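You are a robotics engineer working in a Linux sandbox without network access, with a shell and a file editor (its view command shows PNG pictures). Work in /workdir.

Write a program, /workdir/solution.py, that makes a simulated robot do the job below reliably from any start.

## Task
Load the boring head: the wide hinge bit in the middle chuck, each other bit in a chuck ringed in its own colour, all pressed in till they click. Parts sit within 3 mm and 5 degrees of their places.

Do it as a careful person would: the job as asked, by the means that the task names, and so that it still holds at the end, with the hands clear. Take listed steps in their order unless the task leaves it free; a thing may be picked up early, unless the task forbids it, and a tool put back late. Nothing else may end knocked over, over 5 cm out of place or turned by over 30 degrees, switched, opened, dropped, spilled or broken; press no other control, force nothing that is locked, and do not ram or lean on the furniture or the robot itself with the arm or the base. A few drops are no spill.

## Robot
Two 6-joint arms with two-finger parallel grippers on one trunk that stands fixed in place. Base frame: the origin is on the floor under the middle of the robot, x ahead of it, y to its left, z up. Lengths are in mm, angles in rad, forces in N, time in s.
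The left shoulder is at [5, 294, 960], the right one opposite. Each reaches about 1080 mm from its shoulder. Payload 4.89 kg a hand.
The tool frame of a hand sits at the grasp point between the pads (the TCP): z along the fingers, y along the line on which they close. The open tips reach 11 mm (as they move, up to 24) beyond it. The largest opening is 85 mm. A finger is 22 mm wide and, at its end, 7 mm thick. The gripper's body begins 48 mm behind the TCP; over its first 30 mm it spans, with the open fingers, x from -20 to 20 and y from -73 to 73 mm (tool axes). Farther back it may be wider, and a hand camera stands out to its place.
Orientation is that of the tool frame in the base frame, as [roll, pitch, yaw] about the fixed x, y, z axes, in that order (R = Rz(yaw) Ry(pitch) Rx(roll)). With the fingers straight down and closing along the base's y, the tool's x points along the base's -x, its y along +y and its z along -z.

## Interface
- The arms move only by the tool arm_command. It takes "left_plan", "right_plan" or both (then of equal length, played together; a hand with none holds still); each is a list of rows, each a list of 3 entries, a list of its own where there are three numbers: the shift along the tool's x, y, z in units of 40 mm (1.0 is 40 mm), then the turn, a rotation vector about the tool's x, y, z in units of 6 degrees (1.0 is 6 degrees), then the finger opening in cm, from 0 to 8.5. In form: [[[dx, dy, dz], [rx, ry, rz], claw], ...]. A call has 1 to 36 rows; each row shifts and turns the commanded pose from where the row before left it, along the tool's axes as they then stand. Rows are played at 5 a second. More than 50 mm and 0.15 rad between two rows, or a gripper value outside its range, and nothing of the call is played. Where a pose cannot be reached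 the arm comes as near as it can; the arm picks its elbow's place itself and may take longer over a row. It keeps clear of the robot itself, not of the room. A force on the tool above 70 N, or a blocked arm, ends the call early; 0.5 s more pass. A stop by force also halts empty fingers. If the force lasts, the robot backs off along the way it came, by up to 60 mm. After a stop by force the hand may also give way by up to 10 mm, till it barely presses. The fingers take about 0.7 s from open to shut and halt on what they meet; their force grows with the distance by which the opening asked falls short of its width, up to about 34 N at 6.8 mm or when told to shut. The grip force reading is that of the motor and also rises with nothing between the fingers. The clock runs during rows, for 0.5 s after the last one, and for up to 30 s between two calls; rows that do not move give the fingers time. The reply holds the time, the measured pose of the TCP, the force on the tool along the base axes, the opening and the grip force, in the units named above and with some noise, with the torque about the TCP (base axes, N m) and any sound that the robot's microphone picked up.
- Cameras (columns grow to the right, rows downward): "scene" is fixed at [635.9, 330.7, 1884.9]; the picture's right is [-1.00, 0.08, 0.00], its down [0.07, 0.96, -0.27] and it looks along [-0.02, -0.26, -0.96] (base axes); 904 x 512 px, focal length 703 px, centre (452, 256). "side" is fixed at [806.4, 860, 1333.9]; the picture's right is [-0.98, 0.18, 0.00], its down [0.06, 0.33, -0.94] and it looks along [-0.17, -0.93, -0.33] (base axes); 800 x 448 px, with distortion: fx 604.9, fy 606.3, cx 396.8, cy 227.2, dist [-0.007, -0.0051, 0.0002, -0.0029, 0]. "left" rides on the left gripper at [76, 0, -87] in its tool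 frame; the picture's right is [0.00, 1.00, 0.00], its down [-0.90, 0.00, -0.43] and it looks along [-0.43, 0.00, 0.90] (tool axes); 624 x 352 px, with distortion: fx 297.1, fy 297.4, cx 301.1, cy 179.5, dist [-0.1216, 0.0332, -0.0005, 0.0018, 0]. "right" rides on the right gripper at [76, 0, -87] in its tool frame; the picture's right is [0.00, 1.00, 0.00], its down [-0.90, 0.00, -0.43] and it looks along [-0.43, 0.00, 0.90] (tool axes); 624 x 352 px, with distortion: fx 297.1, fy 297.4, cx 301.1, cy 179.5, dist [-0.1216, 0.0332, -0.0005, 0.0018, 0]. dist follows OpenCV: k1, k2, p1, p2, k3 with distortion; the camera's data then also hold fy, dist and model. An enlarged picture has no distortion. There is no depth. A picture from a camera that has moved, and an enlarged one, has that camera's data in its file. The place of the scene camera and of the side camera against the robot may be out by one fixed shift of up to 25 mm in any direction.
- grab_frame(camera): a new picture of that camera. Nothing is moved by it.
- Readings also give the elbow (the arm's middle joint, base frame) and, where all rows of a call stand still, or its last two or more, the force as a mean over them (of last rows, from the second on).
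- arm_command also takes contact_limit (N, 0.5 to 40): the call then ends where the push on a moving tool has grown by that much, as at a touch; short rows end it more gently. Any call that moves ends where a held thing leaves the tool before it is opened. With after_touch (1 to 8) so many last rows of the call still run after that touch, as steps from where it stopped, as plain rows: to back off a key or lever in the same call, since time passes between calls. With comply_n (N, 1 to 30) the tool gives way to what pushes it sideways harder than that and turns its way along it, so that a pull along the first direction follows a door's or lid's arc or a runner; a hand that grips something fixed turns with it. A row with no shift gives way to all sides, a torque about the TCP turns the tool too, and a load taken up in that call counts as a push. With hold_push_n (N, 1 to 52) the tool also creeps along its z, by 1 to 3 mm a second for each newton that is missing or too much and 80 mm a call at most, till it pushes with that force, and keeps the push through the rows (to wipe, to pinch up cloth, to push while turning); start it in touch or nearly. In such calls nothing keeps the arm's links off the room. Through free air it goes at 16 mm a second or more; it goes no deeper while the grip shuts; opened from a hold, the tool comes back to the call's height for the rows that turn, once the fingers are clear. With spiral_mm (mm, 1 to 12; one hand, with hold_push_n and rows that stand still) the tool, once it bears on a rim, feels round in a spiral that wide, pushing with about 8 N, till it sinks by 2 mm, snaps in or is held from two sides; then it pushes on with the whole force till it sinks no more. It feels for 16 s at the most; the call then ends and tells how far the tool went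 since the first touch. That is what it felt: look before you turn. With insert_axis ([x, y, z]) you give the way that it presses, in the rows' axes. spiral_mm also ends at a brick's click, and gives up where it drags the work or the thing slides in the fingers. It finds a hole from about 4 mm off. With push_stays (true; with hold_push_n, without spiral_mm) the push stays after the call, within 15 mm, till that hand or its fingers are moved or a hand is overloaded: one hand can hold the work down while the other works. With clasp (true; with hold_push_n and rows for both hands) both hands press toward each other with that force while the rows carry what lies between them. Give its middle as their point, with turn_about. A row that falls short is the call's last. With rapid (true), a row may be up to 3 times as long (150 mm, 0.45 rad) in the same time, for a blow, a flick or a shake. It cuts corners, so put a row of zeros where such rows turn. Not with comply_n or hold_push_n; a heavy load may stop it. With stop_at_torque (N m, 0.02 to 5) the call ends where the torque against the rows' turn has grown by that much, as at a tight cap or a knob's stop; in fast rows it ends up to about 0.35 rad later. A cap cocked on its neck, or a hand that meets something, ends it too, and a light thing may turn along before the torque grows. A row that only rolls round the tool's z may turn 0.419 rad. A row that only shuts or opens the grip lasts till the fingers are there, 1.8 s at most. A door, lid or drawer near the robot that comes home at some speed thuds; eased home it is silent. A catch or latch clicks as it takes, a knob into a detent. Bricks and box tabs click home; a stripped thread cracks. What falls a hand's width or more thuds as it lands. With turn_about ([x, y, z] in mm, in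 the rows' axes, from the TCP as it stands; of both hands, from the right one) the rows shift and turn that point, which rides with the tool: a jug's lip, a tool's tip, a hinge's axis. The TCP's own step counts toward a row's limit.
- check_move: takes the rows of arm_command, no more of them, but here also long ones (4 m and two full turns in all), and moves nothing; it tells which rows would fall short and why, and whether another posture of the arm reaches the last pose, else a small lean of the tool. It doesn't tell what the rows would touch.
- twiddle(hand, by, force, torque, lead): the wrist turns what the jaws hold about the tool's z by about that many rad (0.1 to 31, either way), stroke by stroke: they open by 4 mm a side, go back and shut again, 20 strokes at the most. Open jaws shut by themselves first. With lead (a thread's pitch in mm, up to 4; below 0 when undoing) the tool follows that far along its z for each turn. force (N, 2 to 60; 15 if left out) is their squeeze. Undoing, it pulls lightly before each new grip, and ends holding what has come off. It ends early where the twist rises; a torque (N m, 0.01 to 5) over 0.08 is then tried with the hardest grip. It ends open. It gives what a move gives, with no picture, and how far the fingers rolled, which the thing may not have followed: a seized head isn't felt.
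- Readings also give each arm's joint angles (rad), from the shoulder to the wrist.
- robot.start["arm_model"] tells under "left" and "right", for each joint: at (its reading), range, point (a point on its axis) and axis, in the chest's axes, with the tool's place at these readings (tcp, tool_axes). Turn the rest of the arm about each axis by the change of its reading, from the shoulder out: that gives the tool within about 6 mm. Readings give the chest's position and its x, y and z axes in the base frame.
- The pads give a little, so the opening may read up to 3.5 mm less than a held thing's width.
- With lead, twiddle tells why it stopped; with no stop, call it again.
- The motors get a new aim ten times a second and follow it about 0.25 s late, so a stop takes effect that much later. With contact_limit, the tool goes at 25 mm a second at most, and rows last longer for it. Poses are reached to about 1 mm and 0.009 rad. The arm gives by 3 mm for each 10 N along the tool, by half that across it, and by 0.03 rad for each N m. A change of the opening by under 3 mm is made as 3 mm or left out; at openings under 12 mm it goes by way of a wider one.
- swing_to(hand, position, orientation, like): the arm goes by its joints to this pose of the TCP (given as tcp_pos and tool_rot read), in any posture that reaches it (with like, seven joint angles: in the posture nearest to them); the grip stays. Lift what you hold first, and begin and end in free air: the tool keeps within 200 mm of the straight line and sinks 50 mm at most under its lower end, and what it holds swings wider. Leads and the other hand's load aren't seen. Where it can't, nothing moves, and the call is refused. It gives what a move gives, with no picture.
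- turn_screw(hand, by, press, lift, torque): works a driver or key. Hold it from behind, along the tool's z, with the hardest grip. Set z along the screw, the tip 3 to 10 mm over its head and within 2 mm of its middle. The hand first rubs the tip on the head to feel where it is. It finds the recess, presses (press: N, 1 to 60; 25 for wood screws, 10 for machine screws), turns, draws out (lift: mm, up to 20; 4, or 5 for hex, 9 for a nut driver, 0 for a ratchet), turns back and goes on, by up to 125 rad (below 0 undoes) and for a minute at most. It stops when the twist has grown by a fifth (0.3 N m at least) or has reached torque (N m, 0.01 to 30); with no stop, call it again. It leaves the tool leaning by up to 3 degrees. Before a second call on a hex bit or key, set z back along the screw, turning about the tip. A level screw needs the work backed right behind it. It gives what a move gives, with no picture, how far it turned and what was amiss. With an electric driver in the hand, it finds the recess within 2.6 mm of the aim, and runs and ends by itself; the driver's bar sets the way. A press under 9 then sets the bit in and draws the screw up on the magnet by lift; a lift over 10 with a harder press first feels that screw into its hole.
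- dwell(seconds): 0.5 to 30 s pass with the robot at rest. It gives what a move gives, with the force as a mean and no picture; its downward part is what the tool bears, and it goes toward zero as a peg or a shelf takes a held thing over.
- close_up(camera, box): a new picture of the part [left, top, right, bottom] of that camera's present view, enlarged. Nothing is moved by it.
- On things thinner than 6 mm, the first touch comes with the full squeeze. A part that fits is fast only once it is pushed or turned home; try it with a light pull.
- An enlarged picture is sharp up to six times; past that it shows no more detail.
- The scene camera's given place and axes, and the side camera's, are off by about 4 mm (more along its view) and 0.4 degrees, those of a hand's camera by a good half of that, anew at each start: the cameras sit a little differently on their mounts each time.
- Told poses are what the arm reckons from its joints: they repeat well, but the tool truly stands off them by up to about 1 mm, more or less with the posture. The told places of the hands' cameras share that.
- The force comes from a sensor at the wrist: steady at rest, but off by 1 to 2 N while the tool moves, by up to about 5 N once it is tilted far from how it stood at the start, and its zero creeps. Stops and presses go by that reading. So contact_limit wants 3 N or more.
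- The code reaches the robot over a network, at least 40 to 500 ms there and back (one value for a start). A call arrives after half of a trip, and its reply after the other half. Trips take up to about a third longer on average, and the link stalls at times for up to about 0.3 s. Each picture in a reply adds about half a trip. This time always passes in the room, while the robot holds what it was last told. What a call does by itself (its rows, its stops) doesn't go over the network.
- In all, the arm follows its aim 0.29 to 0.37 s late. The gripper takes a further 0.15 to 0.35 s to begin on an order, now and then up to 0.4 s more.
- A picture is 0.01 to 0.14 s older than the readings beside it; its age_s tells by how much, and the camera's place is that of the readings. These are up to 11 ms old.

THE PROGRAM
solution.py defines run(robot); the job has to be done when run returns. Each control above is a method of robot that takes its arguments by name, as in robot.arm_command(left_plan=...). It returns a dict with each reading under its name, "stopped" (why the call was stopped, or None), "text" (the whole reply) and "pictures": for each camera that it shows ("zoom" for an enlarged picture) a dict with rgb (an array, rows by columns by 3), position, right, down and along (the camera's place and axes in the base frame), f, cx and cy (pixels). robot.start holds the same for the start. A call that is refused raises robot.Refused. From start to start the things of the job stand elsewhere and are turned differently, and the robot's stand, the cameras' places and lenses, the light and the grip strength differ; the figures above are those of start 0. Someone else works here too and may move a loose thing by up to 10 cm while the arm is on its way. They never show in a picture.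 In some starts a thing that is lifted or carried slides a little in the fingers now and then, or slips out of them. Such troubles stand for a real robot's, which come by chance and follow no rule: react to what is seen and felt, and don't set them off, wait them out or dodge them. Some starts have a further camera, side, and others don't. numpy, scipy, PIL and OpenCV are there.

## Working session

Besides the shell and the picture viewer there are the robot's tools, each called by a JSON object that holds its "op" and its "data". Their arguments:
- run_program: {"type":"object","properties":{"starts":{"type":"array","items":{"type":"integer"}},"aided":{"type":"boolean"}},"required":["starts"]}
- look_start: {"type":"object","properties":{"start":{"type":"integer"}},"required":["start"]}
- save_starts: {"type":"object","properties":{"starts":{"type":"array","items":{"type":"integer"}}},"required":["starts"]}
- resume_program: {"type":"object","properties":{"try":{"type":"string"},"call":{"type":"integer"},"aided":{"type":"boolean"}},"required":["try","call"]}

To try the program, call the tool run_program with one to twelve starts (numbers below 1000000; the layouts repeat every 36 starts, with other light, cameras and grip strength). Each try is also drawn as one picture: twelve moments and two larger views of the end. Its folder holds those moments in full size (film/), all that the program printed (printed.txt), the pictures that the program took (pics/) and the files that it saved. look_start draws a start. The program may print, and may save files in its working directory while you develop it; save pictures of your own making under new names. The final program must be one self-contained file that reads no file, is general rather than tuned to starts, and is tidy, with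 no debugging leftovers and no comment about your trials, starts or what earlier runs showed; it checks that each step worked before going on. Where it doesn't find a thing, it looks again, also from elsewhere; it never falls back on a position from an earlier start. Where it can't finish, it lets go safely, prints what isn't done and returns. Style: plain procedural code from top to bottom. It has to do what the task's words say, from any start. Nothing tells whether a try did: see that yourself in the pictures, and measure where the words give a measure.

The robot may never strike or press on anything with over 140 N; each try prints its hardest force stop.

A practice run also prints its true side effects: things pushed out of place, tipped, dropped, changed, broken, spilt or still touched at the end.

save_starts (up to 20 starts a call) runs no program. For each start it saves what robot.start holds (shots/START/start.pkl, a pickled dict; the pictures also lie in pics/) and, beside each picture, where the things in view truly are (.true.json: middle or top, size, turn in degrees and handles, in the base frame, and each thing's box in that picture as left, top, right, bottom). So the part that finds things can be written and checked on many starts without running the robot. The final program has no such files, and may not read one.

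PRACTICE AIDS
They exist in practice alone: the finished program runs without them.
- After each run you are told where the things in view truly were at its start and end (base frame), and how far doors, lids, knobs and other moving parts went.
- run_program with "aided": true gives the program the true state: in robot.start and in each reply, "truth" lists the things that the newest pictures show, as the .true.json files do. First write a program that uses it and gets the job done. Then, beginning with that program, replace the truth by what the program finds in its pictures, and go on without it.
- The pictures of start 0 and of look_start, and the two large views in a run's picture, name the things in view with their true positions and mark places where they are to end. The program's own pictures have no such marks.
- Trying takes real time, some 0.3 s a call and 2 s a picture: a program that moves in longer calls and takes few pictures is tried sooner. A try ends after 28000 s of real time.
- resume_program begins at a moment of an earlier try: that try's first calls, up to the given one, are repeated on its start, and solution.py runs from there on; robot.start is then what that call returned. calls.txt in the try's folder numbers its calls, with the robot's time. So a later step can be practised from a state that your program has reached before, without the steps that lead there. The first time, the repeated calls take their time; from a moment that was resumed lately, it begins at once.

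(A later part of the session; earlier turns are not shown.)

```bash
cd /workdir; cat src/30_vision.py; cat src/35_fit.py
```

```text
# ---------------------------------------------------------------- pictures

def project(pic, points):
    """Pixel places of points; those behind the camera land far outside the picture."""
    d = np.asarray(points, float) - pic["position"]
    depth = np.maximum(d @ pic["along"], 1e-3)
    x, y = np.clip(d @ pic["right"] / depth, -1.6, 1.6), np.clip(d @ pic["down"] / depth, -1.6, 1.6)
    if "dist" in pic:
        k1, k2, p1, p2, k3 = pic["dist"]
        r2 = x * x + y * y
        k = 1 + r2 * (k1 + r2 * (k2 + r2 * k3))
        x, y = (x * k + 2 * p1 * x * y + p2 * (r2 + 2 * x * x),
                y * k + 2 * p2 * x * y + p1 * (r2 + 2 * y * y))
    return np.stack([x * pic["f"] + pic["cx"] - 0.5, y * pic.get("fy", pic["f"]) + pic["cy"] - 0.5], -1)


def in_picture(pic, pixels, border=1):
    return ((pixels >= border) & (pixels < np.array(pic["rgb"].shape[1::-1]) - 1 - border)).all(-1)


def sample(image, pixels):
    pixels = np.asarray(pixels, np.float32)
    return cv2.remap(image, pixels[..., 0], pixels[..., 1], cv2.INTER_LINEAR, borderMode=cv2.BORDER_REPLICATE)


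def pixels_per_mm(pic, point):
    return pic["f"] / np.linalg.norm(point - pic["position"])


def grid(middle, half, z):
    """The points of a level square at 1 mm steps; the first index runs along x."""
    steps = np.arange(-half, half + 1.0)
    return np.stack(np.broadcast_arrays(middle[0] + steps[:, None], middle[1] + steps[None, :], z), -1)


def top_view(pic, points):
    """The picture's colours at the points of a grid, and which of these it shows."""
    middle = points[len(points) // 2, len(points) // 2]
    image = cv2.GaussianBlur(pic["rgb"].astype(np.float32), (0, 0), max(0.3, 0.4 * pixels_per_mm(pic, middle)))
    pixels = project(pic, points)
    return sample(image, pixels), in_picture(pic, pixels)


def disc(radius):
    steps = np.arange(-int(radius), int(radius) + 1)
    return (np.hypot(steps[:, None], steps[None, :]) <= radius).astype(np.uint8)


def disc_mean(image, radius):
    return cv2.filter2D(image.astype(np.float32), -1, disc(radius) / disc(radius).sum())


def shifted(image, offset):
    """The image read at this offset from each of its places."""
    matrix = np.float32([[1, 0, -offset[1]], [0, 1, -offset[0]]])
    return cv2.warpAffine(image, matrix, image.shape[::-1], flags=cv2.INTER_NEAREST)


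def ring_values(image, radius):
    return np.array([shifted(image, radius * level(a)) for a in np.radians(np.arange(0, 360, 30))])


def redness(rgb):
    return (rgb[..., 0] - rgb[..., 1:].max(-1)) / (rgb[..., 0] + 25)


def wood_level(rgb, shown):
    """The brightness of the bench's wood in the green channel."""
    wood = shown & (rgb[..., 0] > 1.12 * rgb[..., 2]) & (redness(rgb) < 0.25)
    return float(np.percentile(rgb[..., 1][wood], 70)) if wood.sum() > 200 else 200.0


def dimness(rgb, wood):
    """1 on red or black paint and in holes, 0 on wood."""
    return np.clip((0.58 - rgb[..., 1] / wood) / 0.25, 0, 1).astype(np.float32)


def best_row(response, points, count, pitch):
    """Score, middle and heading of the row of evenly spaced peaks in a response over a grid."""
    response = cv2.GaussianBlur(cv2.dilate(response.astype(np.float32), disc(2)), (0, 0), 1.2)
    best = (-np.inf, None, None)
    for heading in np.radians(np.arange(-90, 90, 1.0)):
        total = sum(shifted(response, p) for p in row_of(np.zeros(3), heading, count, pitch)) / count
        place = np.unravel_index(total.argmax(), total.shape)
        if total[place] > best[0]:
            best = (float(total[place]), points[place], heading)
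    return best


def search_head(pic, middle, half, bench):
    """The row of dark bores in their bright chuck faces."""
    points = grid(middle, half, bench + CHUCK_HEIGHT)
    rgb, shown = top_view(pic, points)
    light = np.log(rgb.max(-1) + 12)
    response = np.sort(ring_values(disc_mean(light, 1), 7.5), 0)[1] - disc_mean(light, 3)
    return best_row(np.clip(response, 0, 0.7) / 0.7 * shown, points, CHUCKS, CHUCK_PITCH)


def slot_responses(pic, middle, half, bench):
    """Over a grid on the rack's top: how like a standing bit and how like an empty hole, and how red."""
    top = bench + RACK_HEIGHT
    points = grid(middle, half, top)
    rgb, shown = top_view(pic, points)
    wood = wood_level(rgb, shown)
    dim = dimness(rgb, wood)
    bit, red = 0, 0
    for rise, radius in ((2, 6), (10, 7), (18, 6), (30, 1), (42, 1)):
        layer = top_view(pic, points + rise * UP)[0]
        bit = bit + disc_mean(dimness(layer, wood), radius) * (0.27 if radius > 1 else 0.095)
        red = red + disc_mean(redness(layer), radius) * (radius > 1) / 3
    bit = bit - 1.2 * np.maximum(ring_values(dim, 13).mean(0) - 0.12, 0)
    light = np.log(rgb[..., 1] + 12)
    hole = (np.sort(ring_values(light, 8.5), 0)[2] - disc_mean(light, 3)) / 0.7
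    return points, np.clip(bit, 0, 1) * shown, np.clip(hole, 0, 1) * shown, red


def search_rack(pic, middle, half, bench):
    """The rack's row of slots, each with a standing bit or an empty hole."""
    points, bit, hole, _ = slot_responses(pic, middle, half, bench)
    return best_row(np.maximum(bit, hole), points, SLOTS, SLOT_PITCH)


def hidden_from(eye, points, heights):
    """Which points of a grid the things of a height map over that grid hide from this eye."""
    hidden = np.zeros(heights.shape, bool)
    z = points[0, 0, 2]
    under = (eye[:2] - points[0, 0, :2])[::-1]
    for rise in np.arange(z, min(heights.max(), eye[2] - 10), 3.0):
        scale = (eye[2] - rise) / (eye[2] - z)
        matrix = np.float32([[scale, 0, (1 - scale) * under[0]], [0, scale, (1 - scale) * under[1]]])
        hidden |= cv2.warpAffine(heights, matrix, heights.shape, flags=cv2.INTER_NEAREST | cv2.WARP_INVERSE_MAP) > rise
    return hidden


def search_lying(pic, kind, points, heights, count=3):
    """The likeliest places of a bit lying on the bench under this grid, as (score, foot, axis)."""
    bench = points[0, 0, 2]
    foot, axis = lying_place(kind, np.zeros(3), 0.0, bench)
    # Each part: stations along the bit, whether it is painted, offsets across it, and its weight.
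    parts = [((5, 14), False, (0,), 0.5), ((25, 30, 35), True, (-4, 4), 1.0), ((46, 53, 60), True, (0,), 1.5)]
    parts.append(((72,), False, (-12, -6, 0, 6, 12), 1.0) if kind == "hinge" else ((67, 72), True, (0,), 1.0))
    probes = []
    for stations, painted, offsets, weight in parts:
        layer = points + (foot[2] + np.mean(stations) * axis[2] - bench) * UP
        rgb, shown = top_view(pic, layer)
        shown &= ~hidden_from(pic["position"], layer, heights)
        dim = dimness(rgb, wood_level(rgb, shown))
        grey = np.clip((0.17 - (rgb[..., 0] - rgb[..., 2]) / (rgb[..., 0] + 10)) / 0.1, 0, 1)
        red = np.clip((redness(rgb) - 0.25) / 0.2, 0, 1)
        paint = red if kind == "red" else dim * (1 - red)
        inside = disc_mean(np.where(shown, paint if painted else np.maximum(dim, grey), 0.25), 2)
        outside = disc_mean(np.where(shown, 1 - np.maximum(dim, grey), 0.6), 2)
        for along in stations:
            probes += [(inside, along, across, weight) for across in offsets]
            probes += [(outside, along, side * (radius_at(kind, along) + 5), 0.75) for side in (-1, 1)]
    total = sum(probe[3] for probe in probes)
    found = []
    for heading in np.radians(np.arange(0, 360, 6.0)):
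        ahead, left = level(heading), level(heading + np.pi / 2)
        score = sum(weight / total * shifted(image, (along - 40) * ahead + across * left)
                    for image, along, across, weight in probes)
        place = np.unravel_index(score.argmax(), score.shape)
        found.append((float(score[place]), *lying_place(kind, points[place], heading, bench)))
    best = []
    for score, foot, axis in sorted(found, key=lambda entry: -entry[0]):
        if all(np.linalg.norm(foot - other[1]) > 25 for other in best):
            best.append((score, foot, axis))
    return best[:count]


# ---------------------------------------------------------------- fitting outlines to edges

def bit_outline(kind, foot, axis, eye):
    """Points and tangents of the outline that a bit shows to this eye."""
    profile = SHAPE[kind]
    sight = eye - foot
    toward = unit(sight - (sight @ axis) * axis)
    aside = np.cross(axis, toward)
    points, tangents = [], []
    for (start, radius), (end, _) in zip(profile, profile[1:]):
        if end - start > 1.9:
            lean = np.arccos(min(radius / max(sight @ toward, 1e-6), 1.0))
            for side in (-1, 1):
                along = np.arange(start + 1, end - 0.5, 1.0 if radius > 4 else 2.5)[:, None]
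                points.append(foot + along * axis + radius * (np.cos(lean) * toward + side * np.sin(lean) * aside))
                tangents.append(np.broadcast_to(axis, points[-1].shape))
    steps = np.diff(profile, axis=0)
    for (along, radius), before, after in zip(profile[1:], steps, steps[1:]):
        angles = np.linspace(0, 2 * np.pi, int(6 * radius), endpoint=False)[:, None]
        out = np.cos(angles) * toward + np.sin(angles) * aside
        rim = foot + along * axis + radius * out
        faces = [((eye - rim) * (step[0] * out - step[1] * axis)).sum(-1) > 0 for step in (before, after)]
        points.append(rim[faces[0] != faces[1]])
        tangents.append(np.cross(axis, out)[faces[0] != faces[1]])
    points, tangents = np.concatenate(points), np.concatenate(tangents)
    rays = points[:, None] + unit(eye - points)[:, None] * np.arange(1.0, 70.0, 1.5)[:, None] - foot
    along = rays @ axis
    free = (np.linalg.norm(rays - along[..., None] * axis, axis=-1) > radius_at(kind, along) - 0.2).all(1)
    return points[free], tangents[free]


def circles(middles, radius):
    """Points and tangents of level circles."""
    angles = np.radians(np.arange(0, 360, 15.0))
    return ((middles[:, None] + radius * level(angles)).reshape(-1, 3),
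            np.tile(level(angles + np.pi / 2), (len(middles), 1)))


def edge_profiles(pic, points, tangents, motions):
    """For each outline point in view: the edges across it, and how far each motion moves it across."""
    pixels = project(pic, points)
    keep = in_picture(pic, pixels, 3)
    points, tangents, pixels, motions = points[keep], tangents[keep], pixels[keep], motions[:, keep]
    if not keep.any():
        return np.zeros((0, len(EDGE_OFFSETS))), np.zeros((0, len(motions)))
    scale = pixels_per_mm(pic, points.mean(0))
    ahead = unit(project(pic, points + 0.1 * tangents) - pixels)
    across = ahead[:, ::-1] * (1, -1)
    moves = ((project(pic, points + 0.01 * motions) - pixels) * across).sum(-1).T * 100 / scale
    image = cv2.GaussianBlur(np.sqrt(pic["rgb"].astype(np.float32) + 4), (0, 0), max(0.6, 0.15 * scale))
    line = pixels[:, None] + across[:, None] * (EDGE_OFFSETS * scale)[:, None]
    colours = sum(sample(image, line + ahead[:, None] * step * scale) for step in (-1.0, -0.5, 0.0, 0.5, 1.0)) / 5
    slope = np.linalg.norm(ndimage.gaussian_filter1d(colours, 0.2 / EDGE_STEP, axis=1, order=1), axis=-1)
    slope *= max(1.0, 3.5 / scale) / EDGE_STEP
    peaks = slope == ndimage.maximum_filter1d(slope, 5, axis=1)
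    return peaks * slope ** 2 / (slope ** 2 + 1.5 ** 2), moves


def fit_outline(pics, outline, origin, axes, twists):
    """Move a pose so that its outline lies on the edges in the pictures.

    outline(origin, axes, eye) gives points and tangents. Each twist (shift, turn about the origin)
    is a way in which the pose may be off, and how far. Returns the pose and the share of the
    outline that found an edge.
    """
    rng = np.random.default_rng(0)
    twists = np.array(twists, float).reshape(-1, 6)
    done, share = np.zeros(len(twists)), 0.0
    for spread, widths in ((0.55, (1.6, 1.2, 0.9, 0.6)), (0.15, (0.7, 0.5, 0.35)), (0.05, (0.35, 0.25, 0.25, 0.25))):
        parts = []
        for pic in pics:
            points, tangents = outline(origin, axes, pic["position"])
            motions = twists[:, None, :3] + np.cross(twists[:, None, 3:], points - origin)
            parts.append(edge_profiles(pic, points, tangents, motions))
        edges, moves = (np.concatenate(part) for part in zip(*parts))
        if len(edges) < 20:
            return origin, axes, 0.0
        best, cover = np.zeros(len(twists)), np.eye(len(twists)) * spread ** 2
        for width in widths:
            taps = np.arange(-int(3 * width / EDGE_STEP), int(3 * width / EDGE_STEP) + 1)
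            near = np.max([np.roll(edges, tap, 1) * np.exp(-0.5 * (tap * EDGE_STEP / width) ** 2) for tap in taps], 0)
            tries = np.vstack([best, rng.multivariate_normal(best, cover, 4000 if spread > 0.5 else 1000)])
            cells = np.clip(np.round(tries @ moves.T / EDGE_STEP).astype(int) + len(EDGE_OFFSETS) // 2,
                            0, len(EDGE_OFFSETS) - 1)
            shares = near[np.arange(len(near)), cells].mean(1)
            order = np.argsort(0.03 * ((tries + done) ** 2).sum(1) - shares)
            best, share = tries[order[0]], shares[order[0]]
            cover = 2 * np.cov(tries[order[:40]].T).reshape(cover.shape) + np.eye(len(twists)) * 1e-5
        done += best
        origin, axes = origin + best @ twists[:, :3], turn(best @ twists[:, 3:]) @ axes
    return origin, axes, float(share)


def shift(vector):
    return np.r_[vector, 0, 0, 0]


def swing(axis, degrees):
    return np.r_[0, 0, 0, np.radians(degrees) * axis]


def fit_bit(pics, kind, foot, axis, twists, pivot=40.0):
    """Fit a bit, turning it about a point this far along it. Returns foot, axis and the fit's share."""
    def outline(origin, way, eye):
        return bit_outline(kind, origin - pivot * way, way, eye)
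    origin, axis, share = fit_outline(pics, outline, foot + pivot * axis, axis, twists)
    return origin - pivot * axis, axis, share


def fit_head(pics, head, reach):
    """Fit the row of bores. Returns the head's middle and heading, and the fit's share."""
    def outline(middle, way, eye):
        return circles(row_of(middle, np.arctan2(way[1], way[0]), CHUCKS, CHUCK_PITCH), BORE)
    twists = [shift(reach * way) for way in np.eye(3)] + [swing(UP, reach / 3)]
    middle, way, share = fit_outline(pics, outline, head[0], level(head[1]), twists)
    return (middle, np.arctan2(way[1], way[0])), share


def finger_outline(opening, origin, axes):
    """The edges of the two pads that the hand's own camera sees against what lies beyond."""
    tip, points, tangents = tip_reach(opening), [], []
    for y in (-opening / 2, opening / 2):
        points += [(x, y, tip) for x in np.arange(-7, 7.5, 0.5)] + [(-11, y, tip - z) for z in np.arange(4, 24)]
        tangents += [(1, 0, 0)] * 29 + [(0, 0, 1)] * 20
    return origin + np.array(points) @ axes.T, np.array(tangents, float) @ axes.T
```

```bash
cd /workdir; cat dev/lib.py dev/base.py; cat dev/e4.py; cat dev/t5.py; cat dev/list.txt | head -60
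```

```text
import glob, pickle, json, time, sys
src=''.join(open(f).read() for f in sorted(glob.glob('/workdir/src/*.py')))
open('/workdir/dev/_all.py','w').write(src)
exec(compile(src,'/workdir/dev/_all.py','exec'))
np.set_printoptions(suppress=True,precision=2,linewidth=200)
L=lambda f:pickle.load(open(f,'rb'))
def truth(s):
    th={}
    for f in glob.glob(f'/workdir/shots/{s}/pics/*.true.json'):
        for t in json.load(open(f))['things']: th[(t['name'],tuple(t['centre']))]=t
    return list(th.values())
def pose_of(r,h): return np.array(r[h+'_tcp_pos'],float), Rotation.from_euler('xyz',r[h+'_tool_rot']).as_matrix()
def draw(pic,pts,col=(0,255,0),im=None,k=1):
    if im is None: im=cv2.resize(pic['rgb'],None,fx=k,fy=k,interpolation=cv2.INTER_CUBIC)
    for u in project(pic,pts):
        if np.abs(u).max()<5000: cv2.circle(im,(np.round(((u+.5)*k-.5)*16).astype(int)).tolist(),10,col,-1,cv2.LINE_AA,4)
    return im
def sheet(ims,cols,name):
    h=max(i.shape[0] for i in ims);w=max(i.shape[1] for i in ims)
    W=np.zeros((h*((len(ims)+cols-1)//cols),w*cols,3),'u1')
    for k,i in enumerate(ims): W[k//cols*h:k//cols*h+i.shape[0],k%cols*w:k%cols*w+i.shape[1]]=i
    cv2.imwrite(name,W[...,::-1],[cv2.IMWRITE_JPEG_QUALITY,92])
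def label(im,t): 
    im=np.ascontiguousarray(im); cv2.putText(im,t,(3,14),0,.5,(255,0,255),1,cv2.LINE_AA); return im
import numpy as np, cv2, pickle, time
from scipy.spatial.transform import Rotation as Rot
def unit(v):
    v=np.asarray(v,float); return v/np.linalg.norm(v)
def pose(r,h):
    return np.array(r[h+'_tcp_pos'],float), Rot.from_euler('xyz',r[h+'_tool_rot']).as_matrix()
def toolR(az,tilt,flip=False):
    "tool pointing down, leaning by tilt toward azimuth az (deg); camera on the rear side unless flip"
    a,t=np.radians(az),np.radians(tilt)
    d=np.array([np.cos(a),np.sin(a),0])
    z=d*np.sin(t)+np.array([0,0,-np.cos(t)]); y=np.array([-np.sin(a),np.cos(a),0])
    if flip: y=-y
    return np.stack([np.cross(y,z),y,z],1)
def rows(p0,R0,p1,R1,claw,step=30,astep=.12):
    rv=Rot.from_matrix(R0.T@R1).as_rotvec()
    n=int(max(1,np.ceil(np.linalg.norm(p1-p0)/step),np.ceil(np.linalg.norm(rv)/astep)))
    out=[];R=R0
    for i in range(n):
        out.append([list(R.T@(p1-p0)/n/40),list(np.degrees(rv/n)/6),claw/10])
        R=R@Rot.from_rotvec(rv/n).as_matrix()
    return out
class S: pass
def init(robot):
    S.robot=robot; S.r=robot.start; S.claw={'left':85,'right':85}; S.n=0
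def say(r):
    print('   ',' | '.join(l for l in r['text'].split('\n') if 'chest' not in l and 'elbow' not in l))
def move(h,p,R=None,claw=None,step=30,astep=.12,still=0,v=True,**kw):
    p0,R0=pose(S.r,h)
    if R is None: R=R0
    if claw is not None: S.claw[h]=claw
    rs=rows(p0,R0,np.array(p,float),R,S.claw[h],step,astep)+[[[0,0,0],[0,0,0],S.claw[h]/10]]*still
    t=time.time()
    for i in range(0,len(rs),36):
        S.r=S.robot.arm_command(**{h+'_plan':rs[i:i+36]},**kw)
        if S.r['stopped']: break
    p1,R1=pose(S.r,h)
    if v: print('move',h,np.round(p,1),'err',np.round(p1-p,1),np.round(Rot.from_matrix(R1@R.T).as_rotvec(),3),'F',S.r[h+'_force'],'w',S.r[h+'_gripper_width'],S.r[h+'_finger_force'],S.r['stopped'],'t',S.r['time_s'],list(S.r.get('pictures',{})))
    return S.r
def snap(cam,name,box=None):
    r=S.robot.grab_frame(camera=cam) if box is None else S.robot.close_up(camera=cam,box=list(box))
    p=r['pictures'][cam if box is None else 'zoom']
    pickle.dump(dict(p,reading={k:v for k,v in r.items() if k!='pictures'}),open(name+'.pkl','wb'))
    cv2.imwrite(name+'.png',p['rgb'][...,::-1])
    return p
def project(p,P):
    d=np.asarray(P,float)-p['position']; a=d@p['along']; x=d@p['right']/a; y=d@p['down']/a
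    if 'dist' in p:
        k1,k2,p1,p2,k3=p['dist']; r2=x*x+y*y; k=1+k1*r2+k2*r2*r2+k3*r2**3
        x,y=x*k+2*p1*x*y+p2*(r2+2*x*x), y*k+p1*(r2+2*y*y)+2*p2*x*y
    return np.stack([x*p['f']+p['cx'],y*p.get('fy',p['f'])+p['cy']],-1)
def zoom(cam,name,full,P,w):
    u,v=project(full,P); H,W=full['rgb'].shape[:2]; h=w*H/W
    u=np.clip(u,w/2,W-w/2); v=np.clip(v,h/2,H-h/2)
    return snap(cam,name,[int(round(x)) for x in (u-w/2,v-h/2,u+w/2,v+h/2)])
def brief(h):
    r=S.r
    print('   ',' | '.join(l for l in r['text'].split('\n') if not l.startswith(('chest','left' if h=='right' else 'right',h+'_elbow',h+' joints',h+'_joint'))).replace(h+'_',''))
def tr(i=None):
    print('      truth',[(t['name'][:5],t['centre'],t['tilt']) for t in S.robot.grab_frame(camera='side').get('truth') if t['centre'][2]>965])
def go(h,p,R,claw,step=30,still=0,**kw):
    p0,R0=S.cmd
    rs=rows(p0,R0,np.array(p,float),R,claw,step)+[[[0,0,0],[0,0,0],claw/10]]*still
    S.r=S.robot.arm_command(**{h+'_plan':rs},**kw); S.cmd=(np.array(p,float),R)
    if S.r['stopped']: S.cmd=pose(S.r,h)
    print('go',np.round(p,1)); brief(h)
def run(robot):
    init(robot); h='right'; S.cmd=pose(S.r,h)
    side=robot.start['pictures']['side']
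    u=unit([1,1,0]); v=unit([-1,1,0])
    M=np.array([855.9,-7.1,987])
    R=toolR(45,38)
    cases=[([716,-24],6,34,(2.5,0)),([745,12],5,34,(0,3)),([773,48],4,56,(2.5,0)),([802,84],2,56,(-2,2))]
    for n,(b,c,s,off) in enumerate(cases):
        B=np.array([*b,910.+s]); G=B-R[:,2]*(17 if s<40 else 15)
        go(h,G+[0,0,80],R,35); go(h,G,R,35,step=15,still=1); go(h,G,R,0,still=4)
        go(h,G+[0,0,30],R,0,step=10); go(h,G+[0,0,95],R,0)
        C=M+u*32*(c-3); T=G-B+C+[0,0,s]+u*off[0]+v*off[1]
        go(h,T+[0,0,18],R,0); go(h,T+[0,0,3],R,0,still=1); tr()
        f=snap(h,'b%d'%n); zoom(h,'b%dz'%n,f,C+[0,0,30],250)
        S.r=robot.arm_command(right_plan=[[[0,0,0],[0,0,0],0]]*5,hold_push_n=24,spiral_mm=5,insert_axis=list(R.T@[0,0,-1.])); brief(h); tr()
        zoom('side','b%ds'%n,side,C+[0,0,25],133)
        S.r=robot.arm_command(right_plan=[[[0,0,0],[0,0,0],0]]*2); brief(h)
        S.r=robot.arm_command(right_plan=[[[0,0,0],[0,0,0],3.5]]*4); brief(h); tr()
        S.cmd=pose(S.r,h)
        go(h,S.cmd[0]+[0,0,60],R,35)
exec(open('/workdir/dev/lib.py').read())
C=L('dev/coarse.pkl'); ims=[]; out={}
for s in range(36):
    p=L(f'shots/{s}/start.pkl')['pictures']['scene']; t=time.time()
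    h,r,off=C[s]
    pts=grid(h[1],330,900.)
    slots=row_of(r[1],r[2],7,46)
    H=height_map(pts,h[1:],r[1:],[('red',x-20*UP,UP) for x in slots[:6]])
    c=search_lying(p,'hinge',pts,H)
    T=[x for x in truth(s) if 'hinge' in x['name']][0]
    sc,foot,axis=c[0]
    side=unit(np.cross(UP,axis))
    f2,a2,sh=fit_bit([p],'hinge',foot,axis,[shift([5,0,0]),shift([0,5,0]),swing(UP,8)])
    print(s,[round(x[0],2) for x in c],'err',(f2+39*a2+off-T['centre'])[:2],'share %.2f'%sh,'head %.0f'%np.degrees(np.arctan2(a2[1],a2[0])),'t %.1f'%(time.time()-t),flush=True)
    out[s]=(np.array(T['centre'])-39*a2,a2)
    k=5; im=draw(p,bit_outline('hinge',f2,a2,p['position'])[0],k=k); u=(project(p,f2+39*a2)*k).astype(int)
    im=np.pad(im,((200,200),(200,200),(0,0))); ims.append(label(im[u[1]+45:u[1]+355,u[0]+45:u[0]+355],str(s)))
sheet(ims,6,'dev/m.jpg'); pickle.dump(out,open('dev/hinge.pkl','wb'))
0 ['scene', 'right', 'left', 'side'] scene [ 635.9  330.7 1884.9] 703.4 (512, 904, 3) chest [0.2, -0.1, 959.9] (352, 624, 3) 297.1
     black dowel bit [745.0, 12.0, 949.0] [18.0, 18.0, 79.0] -39.0 0 [910.0, 989.0]
     black dowel bit [859.0, 156.0, 949.0] [18.0, 18.0, 79.0] -39.0 0 [910.0, 989.0]
     hinge bit [911.0, 268.0, 912.0] [35.0, 35.0, 78.0] 102.0 80 [884.0, 940.0]
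     red dowel bit [716.0, -24.0, 949.0] [18.0, 18.0, 79.0] -39.0 0 [910.0, 989.0]
     red dowel bit [773.0, 48.0, 949.0] [18.0, 18.0, 79.0] -39.0 0 [910.0, 989.0]
     red dowel bit [802.0, 84.0, 949.0] [18.0, 18.0, 79.0] -39.0 0 [910.0, 989.0]
     red dowel bit [831.0, 120.0, 949.0] [18.0, 18.0, 79.0] -39.0 0 [910.0, 989.0]
1 ['scene', 'right', 'left', 'side'] scene [ 443.4 -176.4 1839.7] 703.4 (512, 904, 3) chest [-0.1, 0.0, 960.0] (352, 624, 3) 297.1
     bench dog [790.0, -265.0, 898.0] [27.0, 27.0, 52.0] -45.0 0 [872.0, 924.0]
     bit block [680.0, 63.0, 915.0] [330.0, 50.0, 30.0] -133.0 0 [900.0, 930.0]
     black dowel bit [617.0, -4.0, 949.0] [18.0, 18.0, 79.0] -43.0 0 [910.0, 989.0]
     black dowel bit [743.0, 131.0, 949.0] [18.0, 18.0, 79.0] -43.0 0 [910.0, 989.0]
     hinge bit [838.0, 87.0, 915.0] [35.0, 35.0, 78.0] -52.0 84 [894.0, 936.0]
     red dowel bit [586.0, -37.0, 949.0] [18.0, 18.0, 79.0] -43.0 0 [910.0, 989.0]
     red dowel bit [649.0, 30.0, 949.0] [18.0, 18.0, 79.0] -43.0 0 [910.0, 989.0]
     red dowel bit [680.0, 63.0, 949.0] [18.0, 18.0, 79.0] -43.0 0 [910.0, 989.0]
     red dowel bit [711.0, 97.0, 949.0] [18.0, 18.0, 79.0] -43.0 0 [910.0, 989.0]
2 ['scene', 'right', 'left', 'side'] scene [ 568.7  155.2 1880.4] 703.4 (512, 904, 3) chest [0.1, -0.0, 960.0] (352, 624, 3) 297.1
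     bench dog [790.0, -265.0, 898.0] [27.0, 27.0, 52.0] -45.0 0 [872.0, 924.0]
     bit block [659.0, 34.0, 915.0] [330.0, 50.0, 30.0] -135.0 0 [900.0, 930.0]
     black dowel bit [594.0, -31.0, 949.0] [18.0, 18.0, 79.0] -45.0 0 [910.0, 989.0]
     black dowel bit [723.0, 100.0, 949.0] [18.0, 18.0, 79.0] -45.0 0 [910.0, 989.0]
     hinge bit [856.0, 154.0, 912.0] [35.0, 35.0, 78.0] -95.0 80 [882.0, 943.0]
     red dowel bit [562.0, -64.0, 949.0] [18.0, 18.0, 79.0] -45.0 0 [910.0, 989.0]
     red dowel bit [626.0, 2.0, 949.0] [18.0, 18.0, 79.0] -45.0 0 [910.0, 989.0]
     red dowel bit [659.0, 34.0, 949.0] [18.0, 18.0, 79.0] -45.0 0 [910.0, 989.0]
     red dowel bit [691.0, 67.0, 949.0] [18.0, 18.0, 79.0] -45.0 0 [910.0, 989.0]
3 ['scene', 'right', 'left', 'side'] scene [ 684.2  122.3 1852.7] 554.9 (512, 904, 3) chest [-0.0, -0.0, 960.1] (352, 624, 3) 297.1
     bench dog [720.0, -265.0, 898.0] [27.0, 27.0, 52.0] -45.0 0 [872.0, 924.0]
     bit block [679.0, 79.0, 915.0] [330.0, 50.0, 30.0] -133.0 0 [900.0, 930.0]
     black dowel bit [616.0, 12.0, 949.0] [18.0, 18.0, 79.0] -43.0 0 [910.0, 989.0]
     black dowel bit [742.0, 146.0, 949.0] [18.0, 18.0, 79.0] -43.0 0 [910.0, 989.0]
     hinge bit [816.0, 210.0, 912.0] [35.0, 35.0, 78.0] 174.0 80 [885.0, 940.0]
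     red dowel bit [585.0, -22.0, 949.0] [18.0, 18.0, 79.0] -43.0 0 [910.0, 989.0]
     red dowel bit [648.0, 45.0, 949.0] [18.0, 18.0, 79.0] -43.0 0 [910.0, 989.0]
     red dowel bit [679.0, 79.0, 949.0] [18.0, 18.0, 79.0] -43.0 0 [910.0, 989.0]
     red dowel bit [711.0, 113.0, 949.0] [18.0, 18.0, 79.0] -43.0 0 [910.0, 989.0]
4 ['scene', 'right', 'left', 'side'] scene [ 750.4  297.3 1843.7] 517.9 (512, 904, 3) chest [0.0, 0.0, 960.1] (352, 624, 3) 297.1
     bit block [677.0, 179.0, 915.0] [330.0, 50.0, 30.0] -132.0 0 [900.0, 930.0]
     black dowel bit [615.0, 111.0, 949.0] [18.0, 18.0, 79.0] -42.0 0 [910.0, 989.0]
     black dowel bit [738.0, 247.0, 949.0] [18.0, 18.0, 79.0] -42.0 0 [910.0, 989.0]
     hinge bit [813.0, 251.0, 912.0] [35.0, 35.0, 78.0] 164.0 80 [886.0, 939.0]
     red dowel bit [584.0, 77.0, 949.0] [18.0, 18.0, 79.0] -42.0 0 [910.0, 989.0]
     red dowel bit [646.0, 145.0, 949.0] [18.0, 18.0, 79.0] -42.0 0 [910.0, 989.0]
     red dowel bit [677.0, 179.0, 949.0] [18.0, 18.0, 79.0] -42.0 0 [910.0, 989.0]
     red dowel bit [708.0, 213.0, 949.0] [18.0, 18.0, 79.0] -42.0 0 [910.0, 989.0]
5 ['scene', 'right', 'left', 'side'] scene [ 723.4  113.2 1911.9] 472.7 (512, 904, 3) chest [-0.0, -0.0, 959.9] (352, 624, 3) 297.1
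     bit block [730.0, 109.0, 915.0] [330.0, 50.0, 30.0] -134.0 0 [900.0, 930.0]
     black dowel bit [666.0, 43.0, 949.0] [18.0, 18.0, 79.0] -44.0 0 [910.0, 989.0]
     black dowel bit [794.0, 175.0, 949.0] [18.0, 18.0, 79.0] -44.0 0 [910.0, 989.0]
     hinge bit [902.0, 248.0, 912.0] [35.0, 35.0, 78.0] 124.0 80 [884.0, 941.0]
     red dowel bit [634.0, 10.0, 949.0] [18.0, 18.0, 79.0] -44.0 0 [910.0, 989.0]
     red dowel bit [698.0, 76.0, 949.0] [18.0, 18.0, 79.0] -44.0 0 [910.0, 989.0]
     red dowel bit [730.0, 109.0, 949.0] [18.0, 18.0, 79.0] -44.0 0 [910.0, 989.0]
     red dowel bit [762.0, 142.0, 949.0] [18.0, 18.0, 79.0] -44.0 0 [910.0, 989.0]
6 ['scene', 'right', 'left', 'side'] scene [ 331.7  -23.3 1831.9] 694.7 (512, 904, 3) chest [-0.0, -0.2, 960.0] (352, 624, 3) 297.1
     bit block [746.0, 85.0, 915.0] [330.0, 50.0, 30.0] -145.0 0 [900.0, 930.0]
     black dowel bit [670.0, 32.0, 949.0] [18.0, 18.0, 79.0] -55.0 0 [910.0, 989.0]
     black dowel bit [821.0, 138.0, 949.0] [18.0, 18.0, 79.0] -55.0 0 [910.0, 989.0]
```

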